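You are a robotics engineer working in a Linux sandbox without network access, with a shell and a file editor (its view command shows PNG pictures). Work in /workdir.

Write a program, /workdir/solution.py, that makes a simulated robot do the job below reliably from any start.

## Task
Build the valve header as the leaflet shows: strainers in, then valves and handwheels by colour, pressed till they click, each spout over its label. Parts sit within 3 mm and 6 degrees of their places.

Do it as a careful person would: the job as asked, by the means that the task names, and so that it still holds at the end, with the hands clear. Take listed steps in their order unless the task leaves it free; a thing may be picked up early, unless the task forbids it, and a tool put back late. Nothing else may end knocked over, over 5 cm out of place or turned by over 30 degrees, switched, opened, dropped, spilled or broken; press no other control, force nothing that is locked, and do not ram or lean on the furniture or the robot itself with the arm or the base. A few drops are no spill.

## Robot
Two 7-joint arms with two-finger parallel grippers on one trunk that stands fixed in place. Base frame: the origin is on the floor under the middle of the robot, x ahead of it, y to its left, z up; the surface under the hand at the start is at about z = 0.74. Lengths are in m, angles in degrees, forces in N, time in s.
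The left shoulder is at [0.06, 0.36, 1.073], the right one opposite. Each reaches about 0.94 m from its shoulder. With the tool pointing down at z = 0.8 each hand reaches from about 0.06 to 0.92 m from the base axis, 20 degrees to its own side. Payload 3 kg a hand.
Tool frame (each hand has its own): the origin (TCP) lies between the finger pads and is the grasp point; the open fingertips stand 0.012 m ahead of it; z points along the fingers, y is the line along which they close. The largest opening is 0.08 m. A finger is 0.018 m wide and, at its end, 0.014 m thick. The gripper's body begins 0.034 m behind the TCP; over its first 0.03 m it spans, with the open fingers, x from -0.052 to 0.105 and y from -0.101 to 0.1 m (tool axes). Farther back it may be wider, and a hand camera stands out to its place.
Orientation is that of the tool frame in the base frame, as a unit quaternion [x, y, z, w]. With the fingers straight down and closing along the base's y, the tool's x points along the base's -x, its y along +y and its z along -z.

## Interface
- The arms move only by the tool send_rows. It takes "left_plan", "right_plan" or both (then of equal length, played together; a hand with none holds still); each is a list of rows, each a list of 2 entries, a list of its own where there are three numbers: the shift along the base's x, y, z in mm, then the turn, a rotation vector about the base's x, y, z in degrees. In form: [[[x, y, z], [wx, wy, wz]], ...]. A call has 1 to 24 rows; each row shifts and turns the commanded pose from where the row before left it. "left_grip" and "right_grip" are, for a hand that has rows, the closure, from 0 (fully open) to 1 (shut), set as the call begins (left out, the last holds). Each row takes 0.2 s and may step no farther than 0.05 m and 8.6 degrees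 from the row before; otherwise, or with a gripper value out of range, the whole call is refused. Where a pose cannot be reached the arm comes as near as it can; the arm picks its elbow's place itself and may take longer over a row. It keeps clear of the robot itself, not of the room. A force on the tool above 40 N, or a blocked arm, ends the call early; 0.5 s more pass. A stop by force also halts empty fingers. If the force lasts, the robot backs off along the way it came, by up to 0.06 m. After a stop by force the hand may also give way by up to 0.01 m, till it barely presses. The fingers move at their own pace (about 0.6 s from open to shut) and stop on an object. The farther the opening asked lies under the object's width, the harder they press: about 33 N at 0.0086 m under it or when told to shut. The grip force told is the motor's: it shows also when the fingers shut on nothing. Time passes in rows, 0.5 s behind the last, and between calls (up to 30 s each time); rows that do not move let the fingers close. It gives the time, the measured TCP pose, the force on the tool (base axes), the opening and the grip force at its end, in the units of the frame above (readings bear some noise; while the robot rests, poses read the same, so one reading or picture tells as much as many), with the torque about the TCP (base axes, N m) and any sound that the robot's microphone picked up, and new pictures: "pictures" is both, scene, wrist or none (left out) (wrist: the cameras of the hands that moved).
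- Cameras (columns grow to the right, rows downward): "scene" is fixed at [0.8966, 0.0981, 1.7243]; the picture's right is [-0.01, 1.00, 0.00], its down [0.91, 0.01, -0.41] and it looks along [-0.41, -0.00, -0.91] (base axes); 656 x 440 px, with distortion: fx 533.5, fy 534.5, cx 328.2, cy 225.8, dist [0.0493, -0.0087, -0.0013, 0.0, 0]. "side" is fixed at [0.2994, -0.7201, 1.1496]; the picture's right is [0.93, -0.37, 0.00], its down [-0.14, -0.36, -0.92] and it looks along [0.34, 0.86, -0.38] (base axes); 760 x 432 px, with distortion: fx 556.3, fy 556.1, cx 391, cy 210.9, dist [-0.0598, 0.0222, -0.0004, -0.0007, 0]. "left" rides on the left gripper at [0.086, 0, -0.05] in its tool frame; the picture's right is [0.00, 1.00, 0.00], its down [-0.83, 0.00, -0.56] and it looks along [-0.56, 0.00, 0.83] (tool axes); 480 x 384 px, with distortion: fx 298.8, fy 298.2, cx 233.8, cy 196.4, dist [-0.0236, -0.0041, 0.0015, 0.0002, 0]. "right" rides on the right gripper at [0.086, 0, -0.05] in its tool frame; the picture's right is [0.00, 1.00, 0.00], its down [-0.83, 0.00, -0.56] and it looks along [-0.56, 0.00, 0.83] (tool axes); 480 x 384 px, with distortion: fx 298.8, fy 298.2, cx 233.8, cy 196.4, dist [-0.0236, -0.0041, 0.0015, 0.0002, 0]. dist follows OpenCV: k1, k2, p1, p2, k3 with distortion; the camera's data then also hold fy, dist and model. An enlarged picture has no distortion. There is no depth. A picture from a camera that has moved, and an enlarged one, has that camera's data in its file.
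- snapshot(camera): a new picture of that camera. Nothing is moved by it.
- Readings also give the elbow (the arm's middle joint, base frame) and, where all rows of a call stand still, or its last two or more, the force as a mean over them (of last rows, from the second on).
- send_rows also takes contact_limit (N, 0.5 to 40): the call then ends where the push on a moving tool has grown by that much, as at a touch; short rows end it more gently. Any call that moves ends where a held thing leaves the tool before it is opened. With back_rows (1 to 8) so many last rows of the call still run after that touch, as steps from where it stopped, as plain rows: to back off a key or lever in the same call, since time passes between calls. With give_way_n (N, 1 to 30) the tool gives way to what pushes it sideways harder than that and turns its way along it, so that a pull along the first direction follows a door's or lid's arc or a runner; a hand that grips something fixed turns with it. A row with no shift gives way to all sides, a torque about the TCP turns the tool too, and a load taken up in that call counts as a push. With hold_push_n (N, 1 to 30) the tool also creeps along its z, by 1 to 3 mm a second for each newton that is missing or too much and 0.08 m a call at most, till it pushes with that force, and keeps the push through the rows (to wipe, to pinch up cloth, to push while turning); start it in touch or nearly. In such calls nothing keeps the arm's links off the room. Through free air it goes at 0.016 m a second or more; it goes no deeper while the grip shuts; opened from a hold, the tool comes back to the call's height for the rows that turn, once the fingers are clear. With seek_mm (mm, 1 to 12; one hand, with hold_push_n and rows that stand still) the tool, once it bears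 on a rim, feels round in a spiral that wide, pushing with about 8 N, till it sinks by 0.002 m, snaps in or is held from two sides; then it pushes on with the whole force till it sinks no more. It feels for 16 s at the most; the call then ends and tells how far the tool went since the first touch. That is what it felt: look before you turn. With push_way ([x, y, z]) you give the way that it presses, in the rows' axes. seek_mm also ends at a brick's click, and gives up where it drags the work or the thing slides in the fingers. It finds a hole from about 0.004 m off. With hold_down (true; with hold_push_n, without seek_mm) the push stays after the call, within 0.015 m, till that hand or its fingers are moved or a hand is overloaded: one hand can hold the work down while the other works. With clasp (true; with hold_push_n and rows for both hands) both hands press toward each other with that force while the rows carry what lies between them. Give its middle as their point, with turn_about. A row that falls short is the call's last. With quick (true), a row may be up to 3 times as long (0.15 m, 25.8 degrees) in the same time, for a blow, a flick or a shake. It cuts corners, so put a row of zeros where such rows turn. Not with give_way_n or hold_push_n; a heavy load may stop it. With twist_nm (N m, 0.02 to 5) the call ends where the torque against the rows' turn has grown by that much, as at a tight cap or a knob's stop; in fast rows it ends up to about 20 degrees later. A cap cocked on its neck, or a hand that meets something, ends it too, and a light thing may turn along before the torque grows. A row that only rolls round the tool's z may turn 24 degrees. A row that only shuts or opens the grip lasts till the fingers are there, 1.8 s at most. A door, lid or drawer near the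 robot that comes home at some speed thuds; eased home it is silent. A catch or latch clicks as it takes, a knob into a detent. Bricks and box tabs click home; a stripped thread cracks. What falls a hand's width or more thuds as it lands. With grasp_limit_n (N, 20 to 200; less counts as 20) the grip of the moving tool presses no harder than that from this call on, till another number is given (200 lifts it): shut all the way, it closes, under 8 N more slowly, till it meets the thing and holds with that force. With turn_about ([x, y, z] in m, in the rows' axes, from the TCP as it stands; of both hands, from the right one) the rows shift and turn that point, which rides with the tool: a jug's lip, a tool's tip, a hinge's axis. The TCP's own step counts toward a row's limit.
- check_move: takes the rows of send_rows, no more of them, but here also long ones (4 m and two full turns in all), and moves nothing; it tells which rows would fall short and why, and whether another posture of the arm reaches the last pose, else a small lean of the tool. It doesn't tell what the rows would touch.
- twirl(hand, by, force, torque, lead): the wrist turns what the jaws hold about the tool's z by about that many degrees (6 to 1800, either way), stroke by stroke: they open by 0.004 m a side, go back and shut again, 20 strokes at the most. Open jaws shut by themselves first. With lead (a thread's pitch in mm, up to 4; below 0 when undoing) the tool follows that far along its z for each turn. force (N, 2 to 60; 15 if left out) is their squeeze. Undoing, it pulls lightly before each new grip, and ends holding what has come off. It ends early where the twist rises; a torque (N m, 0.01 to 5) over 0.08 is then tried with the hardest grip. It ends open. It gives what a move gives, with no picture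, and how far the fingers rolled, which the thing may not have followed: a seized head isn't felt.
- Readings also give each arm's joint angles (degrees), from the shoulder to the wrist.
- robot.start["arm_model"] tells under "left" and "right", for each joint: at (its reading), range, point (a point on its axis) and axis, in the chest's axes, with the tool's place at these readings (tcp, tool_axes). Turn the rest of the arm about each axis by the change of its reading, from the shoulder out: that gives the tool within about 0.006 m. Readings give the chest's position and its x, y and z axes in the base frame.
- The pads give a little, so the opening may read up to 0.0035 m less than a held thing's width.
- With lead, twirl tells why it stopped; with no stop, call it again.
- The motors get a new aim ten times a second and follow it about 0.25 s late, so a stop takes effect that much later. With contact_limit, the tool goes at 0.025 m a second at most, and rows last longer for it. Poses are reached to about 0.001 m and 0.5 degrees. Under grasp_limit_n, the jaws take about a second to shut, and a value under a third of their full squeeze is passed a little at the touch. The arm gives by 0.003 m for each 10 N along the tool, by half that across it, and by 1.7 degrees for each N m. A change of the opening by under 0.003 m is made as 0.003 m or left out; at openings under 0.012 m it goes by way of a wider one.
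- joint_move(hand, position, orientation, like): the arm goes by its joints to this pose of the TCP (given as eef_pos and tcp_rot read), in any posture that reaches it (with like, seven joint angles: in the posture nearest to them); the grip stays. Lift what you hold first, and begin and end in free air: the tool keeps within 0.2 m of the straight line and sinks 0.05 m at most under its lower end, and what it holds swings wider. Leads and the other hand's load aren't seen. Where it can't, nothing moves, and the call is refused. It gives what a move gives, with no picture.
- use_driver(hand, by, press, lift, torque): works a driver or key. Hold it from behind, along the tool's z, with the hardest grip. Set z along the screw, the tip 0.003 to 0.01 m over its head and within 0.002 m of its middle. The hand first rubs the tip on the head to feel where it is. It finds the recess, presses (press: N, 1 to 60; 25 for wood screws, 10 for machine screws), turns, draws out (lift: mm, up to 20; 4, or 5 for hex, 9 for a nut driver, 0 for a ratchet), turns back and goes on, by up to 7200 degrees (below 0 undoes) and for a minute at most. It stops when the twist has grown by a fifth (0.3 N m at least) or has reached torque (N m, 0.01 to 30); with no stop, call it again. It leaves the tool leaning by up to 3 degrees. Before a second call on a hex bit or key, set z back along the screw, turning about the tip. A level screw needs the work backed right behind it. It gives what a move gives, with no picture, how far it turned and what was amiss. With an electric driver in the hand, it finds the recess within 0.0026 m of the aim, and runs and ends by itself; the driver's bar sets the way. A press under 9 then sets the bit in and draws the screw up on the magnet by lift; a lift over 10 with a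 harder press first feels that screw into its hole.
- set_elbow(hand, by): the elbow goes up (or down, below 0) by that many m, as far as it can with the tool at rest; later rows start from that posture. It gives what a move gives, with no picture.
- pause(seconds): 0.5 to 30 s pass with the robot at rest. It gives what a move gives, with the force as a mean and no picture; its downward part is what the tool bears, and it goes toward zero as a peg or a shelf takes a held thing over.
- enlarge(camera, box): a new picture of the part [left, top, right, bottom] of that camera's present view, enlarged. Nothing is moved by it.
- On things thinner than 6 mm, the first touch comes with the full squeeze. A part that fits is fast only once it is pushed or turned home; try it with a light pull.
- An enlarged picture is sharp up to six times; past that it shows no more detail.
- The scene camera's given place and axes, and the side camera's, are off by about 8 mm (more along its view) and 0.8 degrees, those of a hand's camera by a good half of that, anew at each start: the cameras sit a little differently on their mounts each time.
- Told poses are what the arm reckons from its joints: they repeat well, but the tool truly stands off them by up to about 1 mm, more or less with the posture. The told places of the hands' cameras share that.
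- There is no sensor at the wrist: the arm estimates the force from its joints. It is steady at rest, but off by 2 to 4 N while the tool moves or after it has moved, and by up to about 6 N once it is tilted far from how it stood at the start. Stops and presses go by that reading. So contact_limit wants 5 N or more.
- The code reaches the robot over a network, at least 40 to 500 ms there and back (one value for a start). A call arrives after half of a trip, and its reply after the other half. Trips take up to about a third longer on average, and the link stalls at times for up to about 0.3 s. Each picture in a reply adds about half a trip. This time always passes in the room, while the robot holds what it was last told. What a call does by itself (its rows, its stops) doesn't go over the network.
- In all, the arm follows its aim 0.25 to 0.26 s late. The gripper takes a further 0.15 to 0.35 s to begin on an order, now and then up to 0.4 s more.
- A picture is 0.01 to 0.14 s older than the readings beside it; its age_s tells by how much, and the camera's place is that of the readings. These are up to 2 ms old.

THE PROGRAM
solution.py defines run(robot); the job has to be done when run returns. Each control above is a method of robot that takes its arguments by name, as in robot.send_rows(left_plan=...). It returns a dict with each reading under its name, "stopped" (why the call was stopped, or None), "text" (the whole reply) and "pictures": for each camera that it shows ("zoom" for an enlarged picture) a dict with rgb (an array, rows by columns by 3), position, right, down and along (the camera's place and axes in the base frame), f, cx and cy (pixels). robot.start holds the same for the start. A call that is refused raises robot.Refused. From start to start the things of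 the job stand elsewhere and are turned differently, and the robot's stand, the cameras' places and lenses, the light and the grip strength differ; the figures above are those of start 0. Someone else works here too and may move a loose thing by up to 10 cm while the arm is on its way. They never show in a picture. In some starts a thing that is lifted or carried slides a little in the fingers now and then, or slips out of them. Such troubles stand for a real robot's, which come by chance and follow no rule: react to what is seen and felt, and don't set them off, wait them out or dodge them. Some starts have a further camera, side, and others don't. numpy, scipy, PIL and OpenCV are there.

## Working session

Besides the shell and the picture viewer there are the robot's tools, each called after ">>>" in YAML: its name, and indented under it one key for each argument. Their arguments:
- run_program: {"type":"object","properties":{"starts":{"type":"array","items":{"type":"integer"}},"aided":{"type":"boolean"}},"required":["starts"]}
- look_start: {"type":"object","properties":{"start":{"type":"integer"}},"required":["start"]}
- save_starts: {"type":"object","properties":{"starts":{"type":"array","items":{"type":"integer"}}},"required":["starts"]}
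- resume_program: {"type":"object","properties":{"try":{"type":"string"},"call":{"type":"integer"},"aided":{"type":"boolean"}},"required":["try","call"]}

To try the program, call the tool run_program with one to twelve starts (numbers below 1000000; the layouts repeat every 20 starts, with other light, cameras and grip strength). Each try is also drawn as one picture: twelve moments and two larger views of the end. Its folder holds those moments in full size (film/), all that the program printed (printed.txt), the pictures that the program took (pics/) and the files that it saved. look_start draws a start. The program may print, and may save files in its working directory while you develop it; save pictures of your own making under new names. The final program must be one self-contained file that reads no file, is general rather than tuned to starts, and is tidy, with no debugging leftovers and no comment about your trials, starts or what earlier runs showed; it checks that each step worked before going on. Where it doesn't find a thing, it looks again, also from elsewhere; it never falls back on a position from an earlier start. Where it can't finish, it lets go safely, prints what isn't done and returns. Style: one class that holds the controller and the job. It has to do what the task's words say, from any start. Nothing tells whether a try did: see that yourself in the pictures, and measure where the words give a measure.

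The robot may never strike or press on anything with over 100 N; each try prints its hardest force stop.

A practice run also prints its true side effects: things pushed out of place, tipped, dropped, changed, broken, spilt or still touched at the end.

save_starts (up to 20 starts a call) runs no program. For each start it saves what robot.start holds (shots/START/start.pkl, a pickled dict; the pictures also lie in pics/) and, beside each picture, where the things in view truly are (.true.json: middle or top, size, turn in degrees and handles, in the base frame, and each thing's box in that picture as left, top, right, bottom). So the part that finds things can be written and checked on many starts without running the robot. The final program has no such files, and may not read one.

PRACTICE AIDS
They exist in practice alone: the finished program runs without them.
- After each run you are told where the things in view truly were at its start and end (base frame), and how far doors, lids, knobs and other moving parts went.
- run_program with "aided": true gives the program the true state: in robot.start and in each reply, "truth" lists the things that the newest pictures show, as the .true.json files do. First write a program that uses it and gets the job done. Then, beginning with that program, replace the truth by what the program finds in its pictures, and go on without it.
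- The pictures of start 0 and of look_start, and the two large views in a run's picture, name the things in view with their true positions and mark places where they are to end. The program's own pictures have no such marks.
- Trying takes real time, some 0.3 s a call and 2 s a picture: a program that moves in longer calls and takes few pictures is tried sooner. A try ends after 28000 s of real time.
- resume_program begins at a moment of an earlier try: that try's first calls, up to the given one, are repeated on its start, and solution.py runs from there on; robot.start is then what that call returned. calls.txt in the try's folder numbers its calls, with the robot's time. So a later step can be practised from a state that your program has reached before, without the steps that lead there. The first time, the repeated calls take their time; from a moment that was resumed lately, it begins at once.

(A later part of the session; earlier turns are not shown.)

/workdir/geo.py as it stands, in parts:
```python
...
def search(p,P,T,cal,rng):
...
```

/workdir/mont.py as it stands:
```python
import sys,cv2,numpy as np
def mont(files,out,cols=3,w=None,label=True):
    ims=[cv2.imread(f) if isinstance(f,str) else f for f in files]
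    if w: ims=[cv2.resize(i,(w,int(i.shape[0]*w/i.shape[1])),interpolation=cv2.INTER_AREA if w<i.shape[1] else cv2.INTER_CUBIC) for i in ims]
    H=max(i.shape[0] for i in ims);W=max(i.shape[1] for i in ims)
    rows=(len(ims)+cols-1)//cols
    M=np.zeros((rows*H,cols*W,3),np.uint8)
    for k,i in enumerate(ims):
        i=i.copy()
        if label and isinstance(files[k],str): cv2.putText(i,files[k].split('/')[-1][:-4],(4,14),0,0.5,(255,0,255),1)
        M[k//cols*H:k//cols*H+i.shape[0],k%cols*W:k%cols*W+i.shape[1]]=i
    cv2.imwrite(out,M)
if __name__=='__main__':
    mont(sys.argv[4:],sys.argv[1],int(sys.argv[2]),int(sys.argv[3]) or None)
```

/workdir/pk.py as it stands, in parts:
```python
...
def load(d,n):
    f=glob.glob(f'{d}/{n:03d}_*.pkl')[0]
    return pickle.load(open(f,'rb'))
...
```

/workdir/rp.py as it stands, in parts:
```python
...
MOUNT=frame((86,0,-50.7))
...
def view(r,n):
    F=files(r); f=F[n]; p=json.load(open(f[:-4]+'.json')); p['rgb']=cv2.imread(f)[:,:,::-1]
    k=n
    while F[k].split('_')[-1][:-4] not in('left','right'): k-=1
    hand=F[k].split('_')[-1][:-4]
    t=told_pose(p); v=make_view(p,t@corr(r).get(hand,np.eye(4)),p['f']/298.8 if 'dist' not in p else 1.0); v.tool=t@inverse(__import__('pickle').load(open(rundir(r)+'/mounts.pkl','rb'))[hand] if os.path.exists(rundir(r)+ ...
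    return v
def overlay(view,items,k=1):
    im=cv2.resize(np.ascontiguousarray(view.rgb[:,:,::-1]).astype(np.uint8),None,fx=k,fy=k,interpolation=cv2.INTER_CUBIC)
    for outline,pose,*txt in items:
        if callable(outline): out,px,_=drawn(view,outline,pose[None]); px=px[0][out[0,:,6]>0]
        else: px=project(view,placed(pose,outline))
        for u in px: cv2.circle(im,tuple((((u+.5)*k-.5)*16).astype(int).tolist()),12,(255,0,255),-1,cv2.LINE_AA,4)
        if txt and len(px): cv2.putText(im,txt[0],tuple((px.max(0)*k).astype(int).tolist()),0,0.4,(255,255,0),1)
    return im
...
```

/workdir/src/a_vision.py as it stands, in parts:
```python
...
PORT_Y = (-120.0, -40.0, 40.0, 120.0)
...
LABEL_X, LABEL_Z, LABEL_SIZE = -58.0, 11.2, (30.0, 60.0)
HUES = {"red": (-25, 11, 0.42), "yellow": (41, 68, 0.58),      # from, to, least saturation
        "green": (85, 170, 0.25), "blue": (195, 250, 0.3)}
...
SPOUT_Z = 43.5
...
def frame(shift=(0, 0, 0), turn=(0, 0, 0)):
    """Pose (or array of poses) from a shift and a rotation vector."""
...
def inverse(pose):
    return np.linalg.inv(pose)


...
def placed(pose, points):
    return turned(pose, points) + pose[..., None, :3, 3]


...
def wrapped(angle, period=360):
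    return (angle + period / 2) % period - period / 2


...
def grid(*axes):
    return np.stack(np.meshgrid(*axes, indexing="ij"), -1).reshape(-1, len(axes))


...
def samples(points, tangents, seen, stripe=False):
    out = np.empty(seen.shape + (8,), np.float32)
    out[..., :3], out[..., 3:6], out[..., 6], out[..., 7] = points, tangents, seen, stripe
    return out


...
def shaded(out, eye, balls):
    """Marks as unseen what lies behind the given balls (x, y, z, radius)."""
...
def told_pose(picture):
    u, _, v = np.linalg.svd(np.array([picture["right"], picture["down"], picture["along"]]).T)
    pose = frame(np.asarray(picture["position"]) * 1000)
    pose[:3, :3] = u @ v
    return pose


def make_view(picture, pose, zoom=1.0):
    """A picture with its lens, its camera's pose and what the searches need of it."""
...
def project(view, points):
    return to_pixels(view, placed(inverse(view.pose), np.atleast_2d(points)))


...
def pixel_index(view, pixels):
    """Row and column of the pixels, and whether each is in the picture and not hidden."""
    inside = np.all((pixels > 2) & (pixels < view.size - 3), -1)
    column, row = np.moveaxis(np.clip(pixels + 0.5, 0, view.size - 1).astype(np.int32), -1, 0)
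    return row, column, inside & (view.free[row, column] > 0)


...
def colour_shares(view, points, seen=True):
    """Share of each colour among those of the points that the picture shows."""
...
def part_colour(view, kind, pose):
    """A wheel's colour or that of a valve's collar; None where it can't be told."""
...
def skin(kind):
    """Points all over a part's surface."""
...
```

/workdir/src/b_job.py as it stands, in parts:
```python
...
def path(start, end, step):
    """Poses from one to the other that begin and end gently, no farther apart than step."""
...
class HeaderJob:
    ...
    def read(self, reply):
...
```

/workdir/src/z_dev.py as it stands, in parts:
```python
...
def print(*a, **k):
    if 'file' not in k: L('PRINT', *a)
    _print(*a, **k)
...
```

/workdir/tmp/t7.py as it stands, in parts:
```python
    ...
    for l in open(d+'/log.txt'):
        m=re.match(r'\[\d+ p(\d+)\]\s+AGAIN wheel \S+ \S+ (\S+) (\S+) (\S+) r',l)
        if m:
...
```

```bash
cd /workdir && grep -B8 -A40 "slipped" runs/019_start18/log.txt | cut -c1-170
```

```text
[172 p55]       r 6 471.2 -8.3 829.5 yaw 2.1 pitch -0.0 F 1.7 0.7 -0.3 w 56.2  
[173 p56]   confirm 0 valve None 0.77 471.4 -9.0 775.3 tilt 0 head 2 -> same 
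[173 p56]   AGAIN valve green 0.77 471.4 -9.0 775.3 tilt 0 head 2
[174 p56]       r 3 471.3 -8.3 829.6 yaw 2.1 pitch -0.0 F 1.8 0.8 -0.3 w 56.2  
[175 p56]       r 8 470.7 -8.4 784.2 yaw 2.1 pitch -0.0 F 1.7 -1.1 -1.1 w 56.2  
[176 p56]       r 1 470.8 -8.5 784.3 yaw 2.1 pitch -0.0 F 1.5 -0.8 -1.0 w 36.0  
[177 p56]       r 16 470.9 -8.7 826.1 yaw 2.1 pitch -0.1 F 2.3 0.3 -0.8 w 5.4  stopped in row 7 (right hand): the held thing left the tool;
[178 p56]       r 1 470.8 -8.7 826.1 yaw 2.1 pitch -0.1 F 2.2 0.6 -0.5 w 56.0  
[178 p56] PRINT valve 1: the valve slipped out of the right hand
[179 p56]       r 9 430.6 -8.5 924.7 yaw -0.1 pitch -0.1 F 1.7 1.7 -1.4 w 56.0  
[180 p57]   confirm 0 valve None 0.67 472.3 -8.9 774.7 tilt 0 head 1 -> same 
[180 p57] pick right valve None 0.67 472.3 -8.9 739.0 r -0.0 0.0 1.3 green 0
[180 p57]   WAY right cost 1.2 room 7.6 yaw 2.0 pitch 0.0 hold 45.0 end False
[181 p57]       r 8 472.3 -9.1 854.4 yaw 1.9 pitch -0.0 F 1.7 0.9 0.3 w 56.0  
[182 p58]   confirm 0 valve None 0.75 472.0 -8.6 775.4 tilt 0 head 1 -> same 
[182 p58]   AGAIN valve None 0.75 472.0 -8.6 775.4 tilt 0 head 1
[182 p58]   WAY right cost 1.2 room 7.6 yaw 0.0 pitch 0.0 hold 45.0 end False
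[183 p58]       r 3 472.0 -8.9 854.6 yaw -0.1 pitch 0.0 F 1.2 1.7 -0.7 w 56.0  
[184 p58]       r 6 471.5 -8.6 830.1 yaw -0.0 pitch 0.0 F 1.0 1.3 1.7 w 56.0  
[185 p59]   confirm 0 valve None 0.78 472.2 -8.7 775.2 tilt 0 head 1 -> same 
[185 p59]   AGAIN valve None 0.78 472.2 -8.7 775.2 tilt 0 head 1
[186 p59]       r 3 471.6 -8.7 830.2 yaw -0.1 pitch 0.0 F 1.1 1.2 1.4 w 56.0  
[187 p59]       r 8 471.6 -8.3 784.6 yaw -0.0 pitch 0.0 F 3.1 0.8 -0.4 w 56.0  
[188 p59]       r 1 471.9 -8.5 784.4 yaw 0.0 pitch 0.2 F 1.3 0.8 -1.2 w 36.0  
[189 p59]       r 16 472.1 -8.4 895.0 yaw -0.1 pitch 0.2 F 1.2 -0.3 -1.8 w 36.0  
[189 p59] mount right 0
[190 p59]       r 18 705.7 -135.9 908.1 yaw 8.4 pitch 0.3 F 1.6 1.0 -2.1 w 36.0  
[192 p61]   HELD valve 0.86 was 0.4 0.0 -44.9 r -0.0 -0.2 1.1 now 0.2 0.0 -44.4 r 0.0 -0.2 1.1
[192 p61]   header True 686.7 -17.1 739.6 r 0.0 -0.0 9.2 
[193 p61]       r 6 705.8 -135.9 877.3 yaw 8.4 pitch 0.3 F 1.2 -0.6 -1.5 w 36.0  
[195 p63]   HELD valve 0.85 was 0.2 0.0 -44.4 r 0.0 -0.2 1.1 now 0.3 -0.0 -44.3 r 0.0 -0.1 1.1
[195 p63]   header True 686.7 -17.2 739.8 r 0.0 -0.0 9.2 
[195 p63]   HOME 705.7 -135.7 833.1 r -0.0 0.1 8.1
[196 p63]       r 3 705.9 -136.0 874.1 yaw 8.4 pitch 0.3 F 1.7 -0.5 -0.6 w 36.0  
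[197 p63]       r 3 705.9 -136.3 871.2 yaw 8.3 pitch 0.3 F 2.2 -0.1 -0.1 w 36.0  
[198 p63]       r 3 705.8 -134.8 868.1 yaw 8.3 pitch 0.0 F 1.5 0.6 -0.1 w 36.0  
[199 p63]       r 3 705.8 -135.1 865.3 yaw 8.3 pitch 0.0 F 1.4 1.0 -0.6 w 36.0  
[200 p63]       r 3 706.3 -136.2 862.3 yaw 7.9 pitch -0.0 F 1.3 0.9 -0.6 w 36.0  
[201 p63]       r 3 705.7 -135.2 859.4 yaw 7.9 pitch -0.0 F 1.4 0.0 -1.9 w 36.0  
[202 p63]       r 3 705.0 -136.2 855.6 yaw 7.9 pitch -0.0 F 0.0 0.5 -0.9 w 36.0  
[203 p63]       r 3 705.7 -135.6 853.2 yaw 7.9 pitch -0.0 F 0.0 0.4 -0.9 w 36.0  
[204 p63]       r 3 705.8 -135.5 851.5 yaw 7.9 pitch -0.0 F -1.2 0.2 3.8 w 36.0  
[205 p63]       r 3 705.9 -135.9 850.1 yaw 8.3 pitch 0.1 F -0.8 0.1 5.5 w 36.0  
[206 p63]       r 3 705.8 -135.9 847.2 yaw 8.4 pitch -0.0 F 1.2 1.1 4.3 w 36.0  
[207 p63]       r 3 706.1 -135.7 844.7 yaw 8.1 pitch 0.2 F 1.2 0.8 5.3 w 36.0  
[208 p63]       r 3 706.0 -135.7 844.3 yaw 8.1 pitch 0.1 F 1.2 -0.7 9.8 w 36.0  
[209 p63]       r 3 706.0 -135.4 843.6 yaw 8.1 pitch 0.1 F -0.2 -1.3 13.7 w 36.0  
[210 p63]       r 2 706.0 -135.4 843.2 yaw 8.1 pitch 0.1 F -0.8 -1.6 14.9 w 36.0  
[211 p63]       r 2 706.1 -135.7 842.7 yaw 8.1 pitch 0.0 F -0.4 -0.4 17.1 w 36.0  
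```

```bash
cd /workdir && python3 rp.py 19_19 "[104,113,114,116]" 2 480 && python3 - <<'E'
from rp import *
for n in (104,113,114):
    v=view('19_19',n)
    pose=frame((702.6,-300.2,744.7))
    pts=placed(pose, skin('wheel') * (0.85, 0.85, 0.7) + (0, 0, 2))
    r,c,s=pixel_index(v,project(v,pts))
    hsv=cv2.cvtColor(v.image[r,c][None]/255,cv2.COLOR_RGB2HSV)[0]
    print(n,np.percentile(hsv,[10,30,50,70,90],axis=0).T, colour_shares(v,pts))
E
```

```text
104 [[41.87 44.   44.46 45.   45.39]
 [ 0.66  0.7   0.73  0.75  0.77]
 [ 0.73  0.95  0.96  0.97  0.98]] {'red': np.float64(0.0), 'yellow': np.float64(0.9212962962962963), 'green': np.float64(0.0), 'blue': np.float64(0.0)}
113 [[40.53 42.43 42.83 43.71 44.58]
 [ 0.69  0.72  0.75  0.77  0.79]
 [ 0.67  0.85  0.89  0.93  0.95]] {'red': np.float64(0.0), 'yellow': np.float64(0.8796296296296297), 'green': np.float64(0.0), 'blue': np.float64(0.0)}
114 [[39.39 40.04 40.74 41.81 43.33]
 [ 0.63  0.71  0.75  0.79  0.81]
 [ 0.46  0.6   0.64  0.66  0.74]] {'red': np.float64(0.0), 'yellow': np.float64(0.44907407407407407), 'green': np.float64(0.0), 'blue': np.float64(0.0)}
```

View /workdir/tmp/a.jpg

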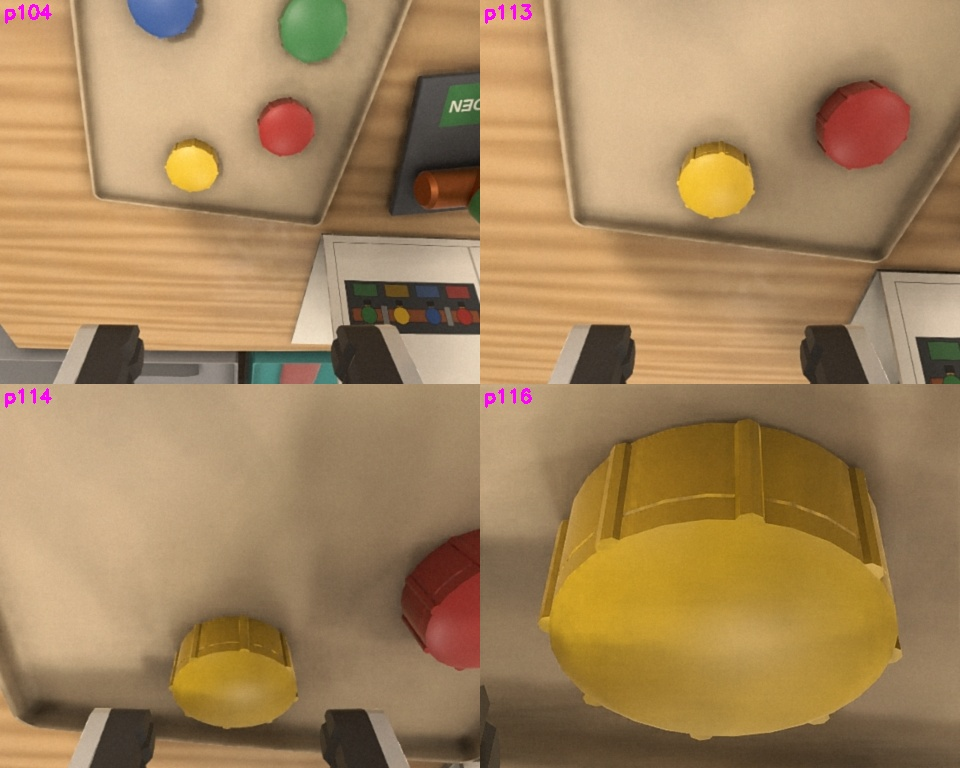

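```bash
cd /workdir && ls shots | tr '\n' ' '; ls shots/0 shots/0/pics; python3 -c "
import json;d=json.load(open('shots/0/pics/000_right.true.json'));print(json.dumps(d)[:1500])"; ls runs
```

```text
0 1 10 11 12 13 14 15 16 17 18 19 2 3 4 5 6 7 8 9 shots/0:
pics
start.pkl

shots/0/pics:
000_left.json
000_left.png
000_left.true.json
000_right.json
000_right.png
000_right.true.json
000_scene.json
000_scene.png
000_scene.true.json
000_side.json
000_side.png
000_side.true.json
{"time_s": 0.0, "things": [{"name": "copper header", "centre": [0.608, 0.078, 0.778], "size": [0.34, 0.12, 0.076], "yaw": -93.0, "tilt": 0, "foot_top_z": [0.74, 0.816], "box": [351, 83, 487, 188]}, {"name": "mesh strainer", "centre": [0.681, -0.156, 0.764], "size": [0.017, 0.017, 0.038], "yaw": -90.0, "tilt": 0, "foot_top_z": [0.745, 0.783], "box": [298, 182, 315, 206]}, {"name": "mesh strainer", "centre": [0.681, -0.202, 0.764], "size": [0.017, 0.017, 0.038], "yaw": -90.0, "tilt": 0, "foot_top_z": [0.745, 0.783], "box": [266, 182, 280, 206]}, {"name": "mesh strainer", "centre": [0.681, -0.248, 0.764], "size": [0.017, 0.017, 0.038], "yaw": -90.0, "tilt": 0, "foot_top_z": [0.745, 0.783], "box": [232, 182, 245, 206]}, {"name": "mesh strainer", "centre": [0.681, -0.294, 0.764], "size": [0.017, 0.017, 0.038], "yaw": -90.0, "tilt": 0, "foot_top_z": [0.745, 0.783], "box": [197, 182, 212, 206]}, {"name": "red push-fit valve", "centre": [0.662, 0.335, 0.781], "size": [0.037, 0.052, 0.072], "yaw": -90.0, "tilt": 0, "foot_top_z": [0.745, 0.816]}, {"name": "red handwheel", "centre": [0.623, -0.18, 0.753], "size": [0.039, 0.039, 0.017], "yaw": -90.0, "tilt": 0, "foot_top_z": [0.745, 0.762], "box": [275, 134, 308, 168]}, {"name": "blue push-fit valve", "centre": [0.572, 0.435, 0.781], "size": [0.037, 0.052, 0.072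], "yaw": -90.0, "tilt": 0, "foot_top_z": [0.745, 0.816]}, {"name": "blue handwheel", "centre": [0.557, -0.27, 0.753], "size": [0.039, 0.039, 0.017], "yaw": -90.0, "tilt": 0, "foo
002_start11
003_start0
004_start0
005_start0
006_start0
007_start0
008_start0
009_start0
010_start0
011_start14
011_start15
011_start17
011_start3
012_start1
012_start2
012_start4
012_start5
012_start6
012_start7
013_start10
013_start11
013_start12
013_start13
013_start16
013_start18
013_start19
013_start8
013_start9
014_start0
015_start0
015_start12
015_start3
015_start5
015_start7
015_start9
016_start0
017_start21
017_start22
017_start23
017_start24
017_start30
017_start32
017_start38
017_start39
018_start4
019_start10
019_start18
019_start19
```

>>> save_starts:
  starts: [900,901,902,903,904,905,906,907,908,909,910,911,912,913,914,915,916,917,918,919]

```text
shots/900: start.pkl, pics/000_scene.true.json, pics/000_right.true.json, pics/000_left.true.json, pics/000_side.true.json
shots/901: start.pkl, pics/000_scene.true.json, pics/000_right.true.json, pics/000_left.true.json, pics/000_side.true.json
shots/902: start.pkl, pics/000_scene.true.json, pics/000_right.true.json, pics/000_left.true.json, pics/000_side.true.json
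shots/903: start.pkl, pics/000_scene.true.json, pics/000_right.true.json, pics/000_left.true.json, pics/000_side.true.json
shots/904: start.pkl, pics/000_scene.true.json, pics/000_right.true.json, pics/000_left.true.json, pics/000_side.true.json
shots/905: start.pkl, pics/000_scene.true.json, pics/000_right.true.json, pics/000_left.true.json, pics/000_side.true.json
shots/906: start.pkl, pics/000_scene.true.json, pics/000_right.true.json, pics/000_left.true.json, pics/000_side.true.json
shots/907: start.pkl, pics/000_scene.true.json, pics/000_right.true.json, pics/000_left.true.json, pics/000_side.true.json
shots/908: start.pkl, pics/000_scene.true.json, pics/000_right.true.json, pics/000_left.true.json, pics/000_side.true.json
shots/909: start.pkl, pics/000_scene.true.json, pics/000_right.true.json, pics/000_left.true.json, pics/000_side.true.json
shots/910: start.pkl, pics/000_scene.true.json, pics/000_right.true.json, pics/000_left.true.json, pics/000_side.true.json
shots/911: start.pkl, pics/000_scene.true.json, pics/000_right.true.json, pics/000_left.true.json, pics/000_side.true.json
shots/912: start.pkl, pics/000_scene.true.json, pics/000_right.true.json, pics/000_left.true.json, pics/000_side.true.json
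shots/913: start.pkl, pics/000_scene.true.json, pics/000_right.true.json, pics/000_left.true.json, pics/000_side.true.json
shots/914: start.pkl, pics/000_scene.true.json, pics/000_right.true.json, pics/000_left.true.json, pics/000_side.true.json
shots/915: start.pkl, pics/000_scene.true.json, pics/000_right.true.json, pics/000_left.true.json, pics/000_side.true.json
shots/916: start.pkl, pics/000_scene.true.json, pics/000_right.true.json, pics/000_left.true.json, pics/000_side.true.json
shots/917: start.pkl, pics/000_scene.true.json, pics/000_right.true.json, pics/000_left.true.json, pics/000_side.true.json
shots/918: start.pkl, pics/000_scene.true.json, pics/000_right.true.json, pics/000_left.true.json, pics/000_side.true.json
shots/919: start.pkl, pics/000_scene.true.json, pics/000_right.true.json, pics/000_left.true.json, pics/000_side.true.json
```

>>> save_starts:
  starts: [920,921,922,923,924,925,926,927,928,929,930,931,932,933,934,935,936,937,938,939]

```text
shots/920: start.pkl, pics/000_scene.true.json, pics/000_right.true.json, pics/000_left.true.json, pics/000_side.true.json
shots/921: start.pkl, pics/000_scene.true.json, pics/000_right.true.json, pics/000_left.true.json, pics/000_side.true.json
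shots/922: start.pkl, pics/000_scene.true.json, pics/000_right.true.json, pics/000_left.true.json, pics/000_side.true.json
shots/923: start.pkl, pics/000_scene.true.json, pics/000_right.true.json, pics/000_left.true.json, pics/000_side.true.json
shots/924: start.pkl, pics/000_scene.true.json, pics/000_right.true.json, pics/000_left.true.json, pics/000_side.true.json
shots/925: start.pkl, pics/000_scene.true.json, pics/000_right.true.json, pics/000_left.true.json, pics/000_side.true.json
shots/926: start.pkl, pics/000_scene.true.json, pics/000_right.true.json, pics/000_left.true.json, pics/000_side.true.json
shots/927: start.pkl, pics/000_scene.true.json, pics/000_right.true.json, pics/000_left.true.json, pics/000_side.true.json
shots/928: start.pkl, pics/000_scene.true.json, pics/000_right.true.json, pics/000_left.true.json, pics/000_side.true.json
shots/929: start.pkl, pics/000_scene.true.json, pics/000_right.true.json, pics/000_left.true.json, pics/000_side.true.json
shots/930: start.pkl, pics/000_scene.true.json, pics/000_right.true.json, pics/000_left.true.json, pics/000_side.true.json
shots/931: start.pkl, pics/000_scene.true.json, pics/000_right.true.json, pics/000_left.true.json, pics/000_side.true.json
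shots/932: start.pkl, pics/000_scene.true.json, pics/000_right.true.json, pics/000_left.true.json, pics/000_side.true.json
shots/933: start.pkl, pics/000_scene.true.json, pics/000_right.true.json, pics/000_left.true.json, pics/000_side.true.json
shots/934: start.pkl, pics/000_scene.true.json, pics/000_right.true.json, pics/000_left.true.json, pics/000_side.true.json
shots/935: start.pkl, pics/000_scene.true.json, pics/000_right.true.json, pics/000_left.true.json, pics/000_side.true.json
shots/936: start.pkl, pics/000_scene.true.json, pics/000_right.true.json, pics/000_left.true.json, pics/000_side.true.json
shots/937: start.pkl, pics/000_scene.true.json, pics/000_right.true.json, pics/000_left.true.json, pics/000_side.true.json
shots/938: start.pkl, pics/000_scene.true.json, pics/000_right.true.json, pics/000_left.true.json, pics/000_side.true.json
shots/939: start.pkl, pics/000_scene.true.json, pics/000_right.true.json, pics/000_left.true.json, pics/000_side.true.json
```

```bash
cd /workdir && cat > tmp/col.py <<'E'
from rp import *
import pickle
rows=[]
ims=[]
for s in list(range(20))+list(range(900,940)):
    st=pickle.load(open(f'shots/{s}/start.pkl','rb'))
    for h in('left','right'):
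        p=st['pictures'][h]; rgb=np.asarray(p['rgb']); v=make_view(p,told_pose(p))
        T=json.load(open(f'shots/{s}/pics/000_{h}.true.json'))['things']
        r={'s':s,'h':h}
        for t in T:
            if 'box' not in t: continue
            l,tp,rr,b=t['box']
            if l<2 or tp<2 or rr>478 or b>330: continue
            if 'handwheel' in t['name'] and 'tray' not in t['name']:
                c=v.image[(tp+b)//2-4:(tp+b)//2+5,(l+rr)//2-4:(l+rr)//2+5].reshape(-1,3)
                r[t['name'].split()[0]]=np.median(c,0)
            if 'push-fit' in t['name']:
                c=v.image[tp:b,l:rr].reshape(-1,3); hsv=cv2.cvtColor(c[None]/255,cv2.COLOR_RGB2HSV)[0]
                if t['name'][0] in 'bgr':
                    m=(hsv[:,0]>20)&(hsv[:,0]<70); 
                    k=hsv[:,1]>np.percentile(hsv[m,1],60)
                    r['brass']=np.median(c[m&k],0)
        r['all']=np.median(v.image[:300].reshape(-1,3),0)
        rows.append(r)
        if h=='right': ims.append(rgb[:,:,::-1].copy())
def hsv(c): return cv2.cvtColor((np.array(c,np.float32)/255).reshape(1,-1,3),cv2.COLOR_RGB2HSV)[0]
for k in('red','yellow','green','blue','brass','all'):
    x=hsv([r[k] for r in rows if k in r]); 
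    if k=='red': x[:,0]=wrapped(x[:,0])
    print(k,len(x),'\n',np.percentile(x,[0,5,50,95,100],axis=0).T)
mont(ims,'tmp/a.jpg',10,190)
E
OMP_NUM_THREADS=1 PYTHONPATH=. python3 tmp/col.py
```

```text
Traceback (most recent call last):
  File "/workdir/tmp/col.py", line 1, in <module>
    from rp import *
  File "/workdir/rp.py", line 3, in <module>
    exec(open('/workdir/src/a_vision.py').read()+open('/workdir/src/b_job.py').read())
    ~~~~^^^^^^^^^^^^^^^^^^^^^^^^^^^^^^^^^^^^^^^^^^^^^^^^^^^^^^^^^^^^^^^^^^^^^^^^^^^^^^
  File "<string>", line 11, in <module>
ModuleNotFoundError: No module named 'cv2'
```

View /workdir/tmp/a.jpg

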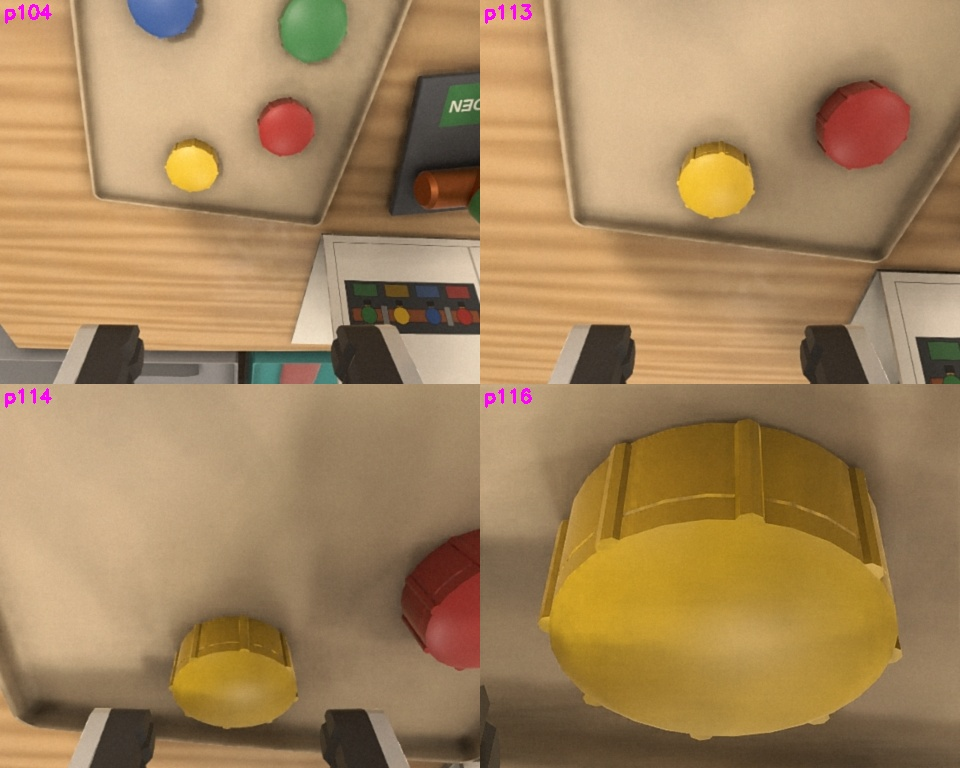

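```bash
cd /workdir && OMP_NUM_THREADS=1 PYTHONPATH=$PYTHONPATH:. python3 tmp/col.py
```

```text
red 60 
 [[-2.35 -0.26  3.1   4.82  6.08]
 [ 0.53  0.55  0.61  0.66  0.68]
 [ 0.51  0.53  0.66  0.77  0.89]]
yellow 60 
 [[42.33 43.9  46.39 51.26 55.34]
 [ 0.57  0.64  0.69  0.74  0.75]
 [ 0.68  0.76  0.92  1.    1.  ]]
green 56 
 [[106.9  112.72 123.25 136.22 142.99]
 [  0.35   0.36   0.39   0.43   0.44]
 [  0.39   0.41   0.51   0.61   0.65]]
blue 56 
 [[218.87 219.68 221.06 222.5  223.  ]
 [  0.42   0.46   0.5    0.57   0.58]
 [  0.5    0.57   0.67   0.79   0.84]]
brass 60 
 [[33.11 34.08 36.51 39.77 41.66]
 [ 0.63  0.65  0.69  0.73  0.74]
 [ 0.36  0.38  0.46  0.54  0.59]]
all 120 
 [[24.67 27.49 33.16 37.92 43.76]
 [ 0.2   0.28  0.39  0.46  0.5 ]
 [ 0.43  0.57  0.7   0.85  0.9 ]]
```

View /workdir/tmp/a.jpg

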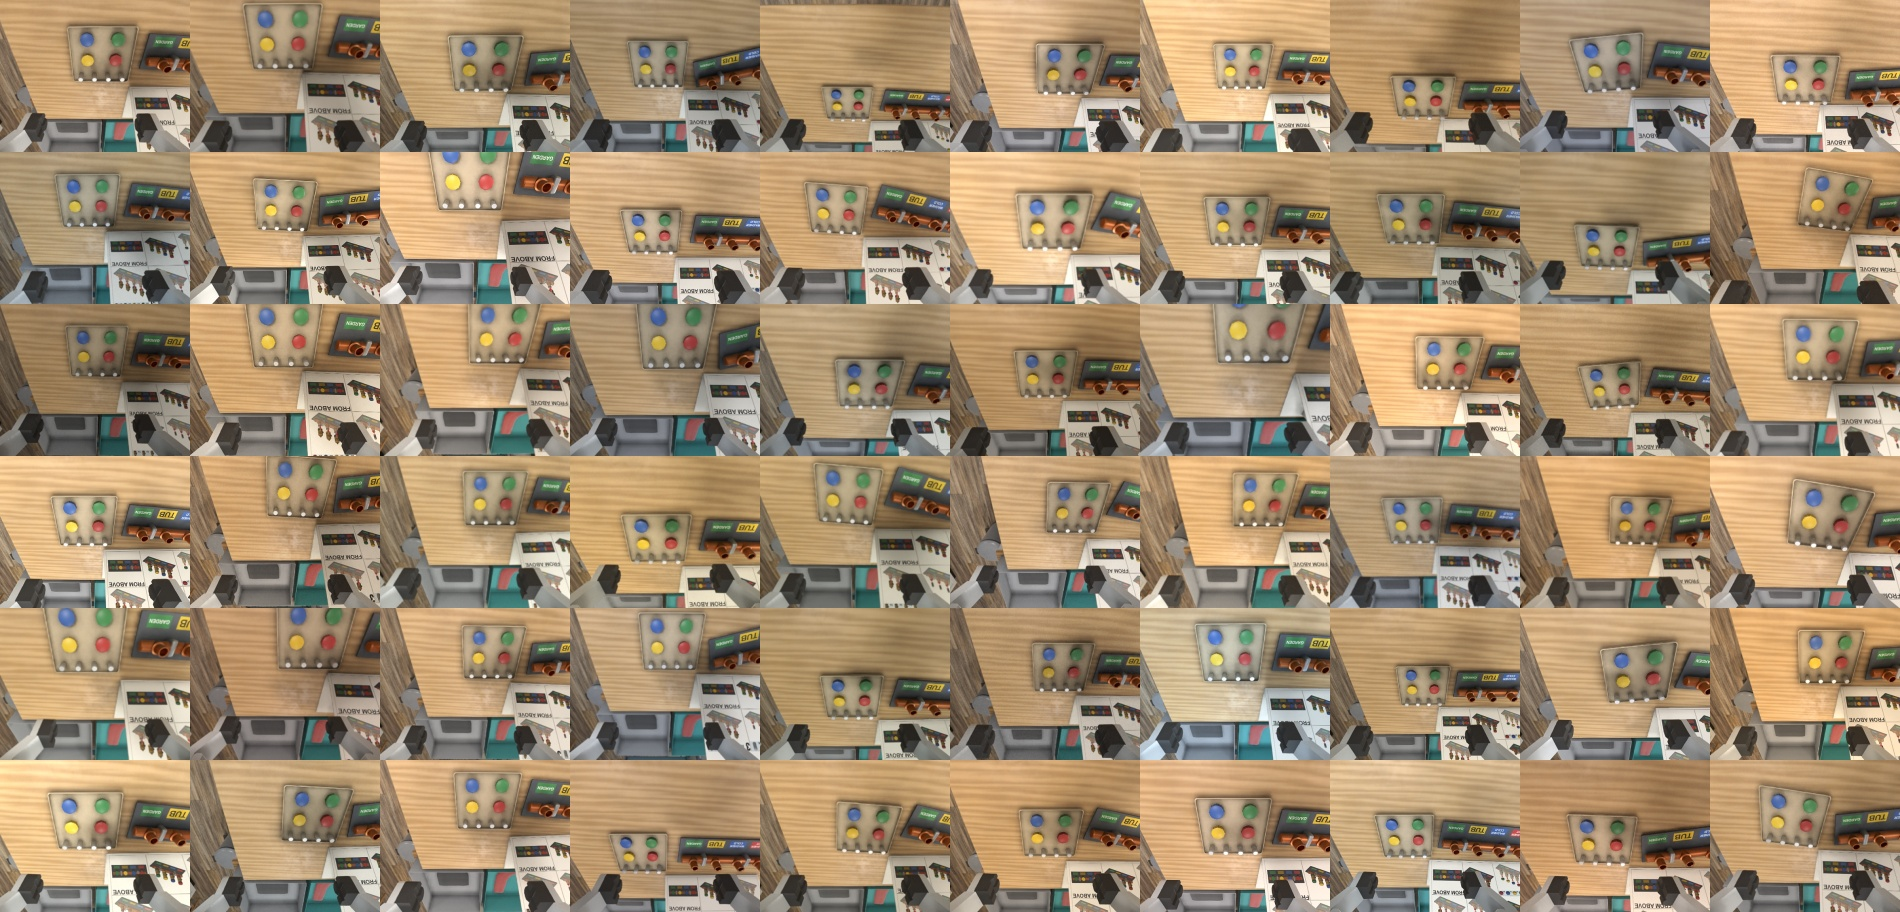

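```bash
cd /workdir && python3 - <<'E'
from rp import *
ims=[]
for n,pose in ((56,frame((471.4,-9,739.6),(0,0,2))),(57,frame((472.3,-8.9,739),(0,0,1.3))),(58,frame((472,-8.6,739.7),(0,0,1))),):
    v=view('19_18',n)
    eye = placed(inverse(pose), v.pose[None, :3, 3])
    angle, z = grid(np.arctan2(eye[0, 1], eye[0, 0]) + np.radians(np.arange(-75, 76, 7.5)), (3, 7, 11)).T
    points = np.c_[18.3 * np.cos(angle), 18.3 * np.sin(angle), z]
    out = samples(points, 0, np.ones((1, len(points)), bool))
    out = shaded(out, eye, [(-24, 0, SPOUT_Z, 10), (-30, 0, SPOUT_Z, 10)])
    print(n,eye,colour_shares(v,placed(pose,points),out[0,:,6]>0))
    im=overlay(v,[(points[out[0,:,6]>0],pose)],3); c=(project(v,placed(pose,np.array([[0,0,35.]])))[0]*3).astype(int)
    ims.append(im[max(c[1]-200,0):max(c[1]-200,0)+400,c[0]-200:c[0]+200])
for n in (61,): ims.append(cv2.resize(view('19_18',n).rgb[:,:,::-1],(400,400)))
mont(ims,'tmp/a.jpg',4,400)
E
```

```text
56 [[-83.3    1.94 145.69]] {'red': np.float64(0.0), 'yellow': np.float64(0.0), 'green': np.float64(0.0), 'blue': np.float64(0.0)}
57 [[-125.11    4.54  241.2 ]] {'red': np.float64(0.0), 'yellow': np.float64(0.0), 'green': np.float64(0.0), 'blue': np.float64(0.0)}
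58 [[-82.84  -0.53 170.49]] {'red': np.float64(0.0), 'yellow': np.float64(0.0), 'green': np.float64(0.0), 'blue': np.float64(0.0)}
```

View /workdir/tmp/a.jpg

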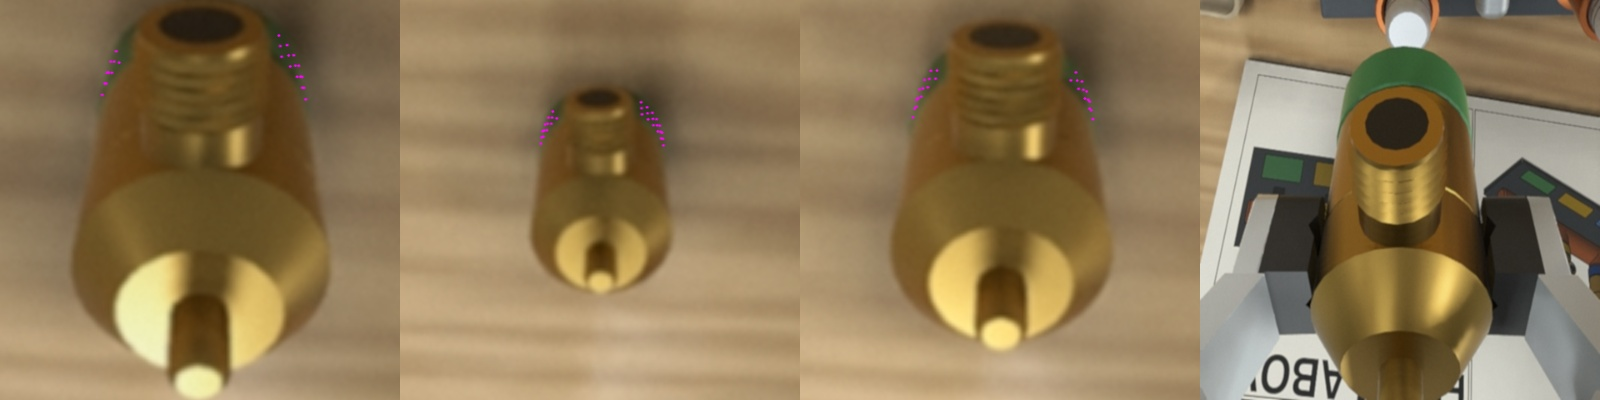

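```bash
cd /workdir && cat > tmp/col2.py <<'E'
from rp import *
import pickle
def hsv(c): return cv2.cvtColor((np.array(c,np.float32)/255).reshape(1,-1,3),cv2.COLOR_RGB2HSV)[0]
rim = np.array([(x, y, 0) for x, y in grid(np.linspace(-13, 13, 5), np.linspace(-28, 28, 9)) if abs(x) > 12 or abs(y) > 27])
out=[]
for d in sorted(glob.glob('runs/01[1-39]_*')+glob.glob('runs/01[78]_*')):
    r=os.path.basename(d).replace('_start','_'); r=str(int(r[:3]))+r[3:]
    log=open(d+'/log.txt').read().splitlines()
    ms=[l for l in log if ' MOUNT ' in l]
    if len(ms)!=2: continue
    for h,l in zip(('left','right'),ms):
        n=int(re.search(r'p(\d+)\]',l).group(1)); x=l.split('header ')[1].split(); H=frame(list(map(float,x[:3])),list(map(float,x[4:7])))
        labs=[]
        for y in PORT_Y:
            px=[]
            for k in (n-2,n-1,n):
                v=view(r,k); rr,cc,s=pixel_index(v,project(v,placed(H,rim+(LABEL_X,y,LABEL_Z)))); px.append(v.image[rr[s],cc[s]])
            labs.append(np.median(np.vstack(px),0))
        row=dict(r=r,h=h,labs=np.array(labs))
        # held samples
        for l in log:
            m=re.search(r'p(\d+)\].* (AGAIN|again).*wheel yellow [\d.]+ ([-\d.]+) ([-\d.]+) ([-\d.]+)',l)
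            if m and h=='right':
                v=view(r,int(m.group(1)))
                if v.hand!=h: continue
                pose=frame((float(m.group(3)),float(m.group(4)),744.7))
                rr,cc,s=pixel_index(v,project(v,placed(pose, skin('wheel') * (0.85, 0.85, 0.7) + (0, 0, 2))))
                row.setdefault('yw',[]).append(v.image[rr,cc])
        st=cv2.imread(f'{d}/pics/000_{h}.png') if os.path.exists(f'{d}/pics/000_{h}.png') else None
        row['wood']=np.median(view(r,n-1).image[:60].reshape(-1,3),0)
        out.append(row)
pickle.dump(out,open('tmp/col2.pkl','wb'))
L=np.array([o['labs'] for o in out]); print(len(L)); print(np.median(L,0)); m=L.mean(1); m/=m.mean(1,keepdims=True); print(np.percentile(m,[0,50,100],axis=0))
for k in range(4): print(k,np.percentile(hsv(L[:,k]),[0,50,100],axis=0).T.ravel())
nom=np.median(m,0); G=nom/m
for k in range(4): print('wb',k,np.percentile(hsv(L[:,k]*G),[0,50,100],axis=0).T.ravel())
W=np.array([o['wood'] for o in out]); print('wood',np.percentile(hsv(W),[0,50,100],axis=0).T.ravel(),np.percentile(hsv(W*G),[0,50,100],axis=0).T.ravel())
for o,g in zip(out,G):
    for y in o.get('yw',[])[-1:]: print(o['r'],np.percentile(hsv(y)[:,:2],[15,50],axis=0).T.ravel(),np.percentile(hsv(y*g)[:,:2],[15,50],axis=0).T.ravel())
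E
grep -h "wheel yellow" runs/017_start21/log.txt | head -3; OMP_NUM_THREADS=1 PYTHONPATH=$PYTHONPATH:. python3 tmp/col2.py
```

```text
[331 p86]   note wheel yellow 0.87 621.8 -271.0 745.7 r 0.0 0.0 0.0 
[361 p94] pick right wheel yellow 0.87 621.8 -271.0 745.7 r 0.0 0.0 0.0 yellow
[363 p95]   AGAIN wheel yellow 0.84 621.9 -270.7 745.2 r 0.0 0.0 0.0 
60
[[ 81.77 137.57  85.47]
 [223.36 189.77  64.38]
 [ 68.13  94.22 148.49]
 [158.99  65.73  61.99]]
[[1.08 1.03 0.73]
 [1.15 1.06 0.8 ]
 [1.22 1.09 0.87]]
0 [115.39 126.06 140.35   0.35   0.4    0.46   0.43   0.54   0.68]
1 [44.29 47.15 54.66  0.61  0.7   0.74  0.66  0.88  1.  ]
2 [218.96 220.88 223.09   0.43   0.54   0.61   0.45   0.58   0.82]
3 [  0.33   2.71 359.96   0.51   0.61   0.68   0.48   0.62   0.79]
wb 0 [118.84 126.77 130.1    0.35   0.41   0.44   0.43   0.53   0.67]
wb 1 [44.32 47.36 51.37  0.64  0.7   0.72  0.68  0.87  1.05]
wb 2 [217.7  220.86 223.4    0.43   0.55   0.57   0.45   0.59   0.76]
wb 3 [  0.77   2.35 359.82   0.52   0.61   0.64   0.49   0.63   0.83]
wood [29.4  32.81 39.09  0.32  0.41  0.49  0.55  0.72  0.99] [29.74 32.55 36.62  0.39  0.41  0.45  0.55  0.71  1.04]
11_14 [41.24 43.    0.56  0.72] [41.26 43.02  0.56  0.72]
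11_15 [41.66 43.16  0.51  0.68] [42.13 43.69  0.53  0.7 ]
11_17 [44.16 46.24  0.58  0.72] [42.89 44.75  0.61  0.74]
12_1 [41.28 42.91  0.57  0.73] [41.85 43.54  0.53  0.71]
12_2 [43.3  44.99  0.55  0.7 ] [41.34 42.87  0.54  0.7 ]
12_4 [42.89 44.41  0.57  0.7 ] [43.42 45.01  0.55  0.7 ]
12_5 [41.8  43.53  0.53  0.7 ] [40.25 41.83  0.55  0.71]
12_6 [41.41 42.73  0.53  0.71] [42.63 44.17  0.51  0.7 ]
12_7 [41.35 42.46  0.59  0.74] [41.89 43.    0.56  0.72]
13_11 [41.42 42.8   0.56  0.71] [43.02 44.86  0.54  0.7 ]
13_12 [40.89 42.81  0.55  0.7 ] [41.28 43.26  0.53  0.69]
13_13 [42.01 43.89  0.53  0.7 ] [41.68 43.48  0.55  0.71]
13_16 [42.62 44.27  0.54  0.7 ] [42.59 44.17  0.54  0.7 ]
13_19 [39.74 41.    0.63  0.76] [42.38 43.86  0.58  0.72]
13_8 [43.73 45.97  0.48  0.64] [40.92 42.66  0.55  0.69]
13_9 [40.8  42.2   0.56  0.71] [41.36 42.83  0.53  0.69]
17_21 [40.04 41.8   0.57  0.71] [40.86 42.75  0.55  0.69]
17_22 [42.91 44.76  0.53  0.69] [42.59 44.37  0.53  0.69]
17_23 [43.34 45.41  0.57  0.7 ] [39.94 41.8   0.56  0.7 ]
17_24 [43.56 45.77  0.52  0.69] [40.88 42.5   0.56  0.72]
17_30 [40.77 42.41  0.57  0.71] [42.63 44.56  0.56  0.71]
17_32 [43.54 45.5   0.52  0.69] [40.42 41.87  0.53  0.69]
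17_38 [43.02 44.76  0.55  0.71] [42.01 43.68  0.54  0.71]
17_39 [44.14 46.24  0.54  0.7 ] [42.76 44.49  0.55  0.71]
18_4 [42.86 44.33  0.57  0.7 ] [43.44 45.07  0.56  0.7 ]
19_10 [46.12 48.3   0.49  0.66] [42.74 44.05  0.55  0.69]
19_18 [44.81 46.73  0.53  0.69] [42.23 43.96  0.54  0.7 ]
19_19 [41.71 42.87  0.69  0.74] [45.08 46.3   0.65  0.7 ]
```

```bash
cd /workdir && for d in runs/01[1-37-9]_*; do echo -n "$d: "; grep -E "note valve|confirm 0 valve" $d/log.txt | head -4 | awk '{for(i=1;i<NF;i++) if($i=="valve"){printf "%s:%s ", $(i+1), $(i+2); break}}'; echo; done
```

```text
runs/011_start14: blue:0.73 green:0.72 red:0.70 yellow:0.66 
runs/011_start15: green:0.73 red:0.71 blue:0.69 yellow:0.65 
runs/011_start17: green:0.71 blue:0.69 red:0.68 yellow:0.62 
runs/011_start3: green:0.73 blue:0.72 red:0.71 yellow:0.64 
runs/012_start1: red:0.62 green:0.72 blue:0.73 yellow:0.76 
runs/012_start2: blue:0.68 green:0.67 red:0.66 yellow:0.63 
runs/012_start4: green:0.69 blue:0.67 red:0.67 yellow:0.63 
runs/012_start5: blue:0.66 red:0.66 green:0.65 yellow:0.74 
runs/012_start6: green:0.73 blue:0.71 red:0.69 yellow:0.64 
runs/012_start7: green:0.73 blue:0.72 red:0.70 yellow:0.65 
runs/013_start10: blue:0.74 green:0.70 red:0.68 yellow:0.65 
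runs/013_start11: green:0.72 blue:0.71 red:0.69 yellow:0.64 
runs/013_start12: green:0.68 blue:0.65 red:0.64 yellow:0.62 
runs/013_start13: green:0.71 blue:0.70 red:0.68 yellow:0.66 
runs/013_start16: blue:0.74 green:0.73 red:0.71 yellow:0.66 
runs/013_start18: blue:0.66 green:0.66 red:0.66 yellow:0.61 
runs/013_start19: green:0.66 red:0.65 blue:0.63 yellow:0.61 
runs/013_start8: blue:0.74 green:0.74 red:0.71 yellow:0.67 
runs/013_start9: green:0.71 red:0.68 yellow:0.66 blue:0.66 
runs/017_start21: green:0.73 blue:0.69 red:0.67 yellow:0.67 
runs/017_start22: red:0.66 blue:0.63 green:0.63 yellow:0.61 
runs/017_start23: blue:0.71 green:0.71 red:0.69 yellow:0.66 
runs/017_start24: green:0.70 red:0.67 blue:0.67 yellow:0.81 
runs/017_start30: green:0.66 red:0.65 blue:0.64 yellow:0.80 
runs/017_start32: green:0.69 red:0.67 blue:0.66 yellow:0.64 
runs/017_start38: blue:0.73 green:0.72 red:0.70 yellow:0.65 
runs/017_start39: green:0.68 red:0.68 blue:0.67 yellow:0.63 
runs/018_start4: green:0.69 red:0.69 blue:0.66 yellow:0.64 
runs/019_start10: green:0.72 blue:0.71 red:0.67 yellow:0.65 
runs/019_start18: green:0.68 blue:0.67 red:0.65 yellow:0.63 
runs/019_start19: red:0.68 green:0.68 yellow:0.65 blue:0.64 
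```

```bash
cd /workdir && cat > tmp/col3.py <<'E'
from rp import *
import rp, collections
for yl in ((41,68,0.58),(38,68,0.55),(35,68,0.52)):
  HUES['yellow']=yl; C=collections.Counter()
  for d in sorted(glob.glob('runs/01[1-37]_*')):
    r=os.path.basename(d).replace('_start','_'); r=str(int(r[:3]))+r[3:]
    for l in open(d+'/log.txt'):
        m=re.search(r'p(\d+)\].* AGAIN (valve|wheel) (\w+) [\d.]+ ([-\d.]+) ([-\d.]+) ([-\d.]+) r ([-\d.]+) ([-\d.]+) ([-\d.]+)',l)
        if m:
            g=m.groups(); v=view(r,int(g[0]))
            if v.zoom>1: continue
            pose=frame(list(map(float,g[3:6])),list(map(float,g[6:9])))
            C[g[1],g[2],part_colour(v,g[1],pose)]+=1
  print(yl,sorted(C.items(),key=str))
E
OMP_NUM_THREADS=1 PYTHONPATH=$PYTHONPATH:. python3 tmp/col3.py
```

```text
(41, 68, 0.58) [(('valve', 'blue', 'blue'), 50), (('valve', 'green', 'green'), 57), (('valve', 'green', None), 15), (('valve', 'red', 'red'), 50), (('valve', 'yellow', 'yellow'), 5), (('valve', 'yellow', None), 55), (('wheel', 'blue', 'blue'), 65), (('wheel', 'green', 'green'), 51), (('wheel', 'red', 'red'), 71), (('wheel', 'yellow', 'yellow'), 51), (('wheel', 'yellow', None), 3)]
(38, 68, 0.55) [(('valve', 'blue', 'blue'), 50), (('valve', 'green', 'green'), 57), (('valve', 'green', None), 15), (('valve', 'red', 'red'), 50), (('valve', 'yellow', 'yellow'), 17), (('valve', 'yellow', None), 43), (('wheel', 'blue', 'blue'), 65), (('wheel', 'green', 'green'), 51), (('wheel', 'red', 'red'), 71), (('wheel', 'yellow', 'yellow'), 54)]
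(35, 68, 0.52) [(('valve', 'blue', 'blue'), 50), (('valve', 'green', 'green'), 57), (('valve', 'green', None), 15), (('valve', 'red', 'red'), 50), (('valve', 'yellow', 'yellow'), 30), (('valve', 'yellow', None), 30), (('wheel', 'blue', 'blue'), 65), (('wheel', 'green', 'green'), 51), (('wheel', 'red', 'red'), 71), (('wheel', 'yellow', 'yellow'), 54)]
```

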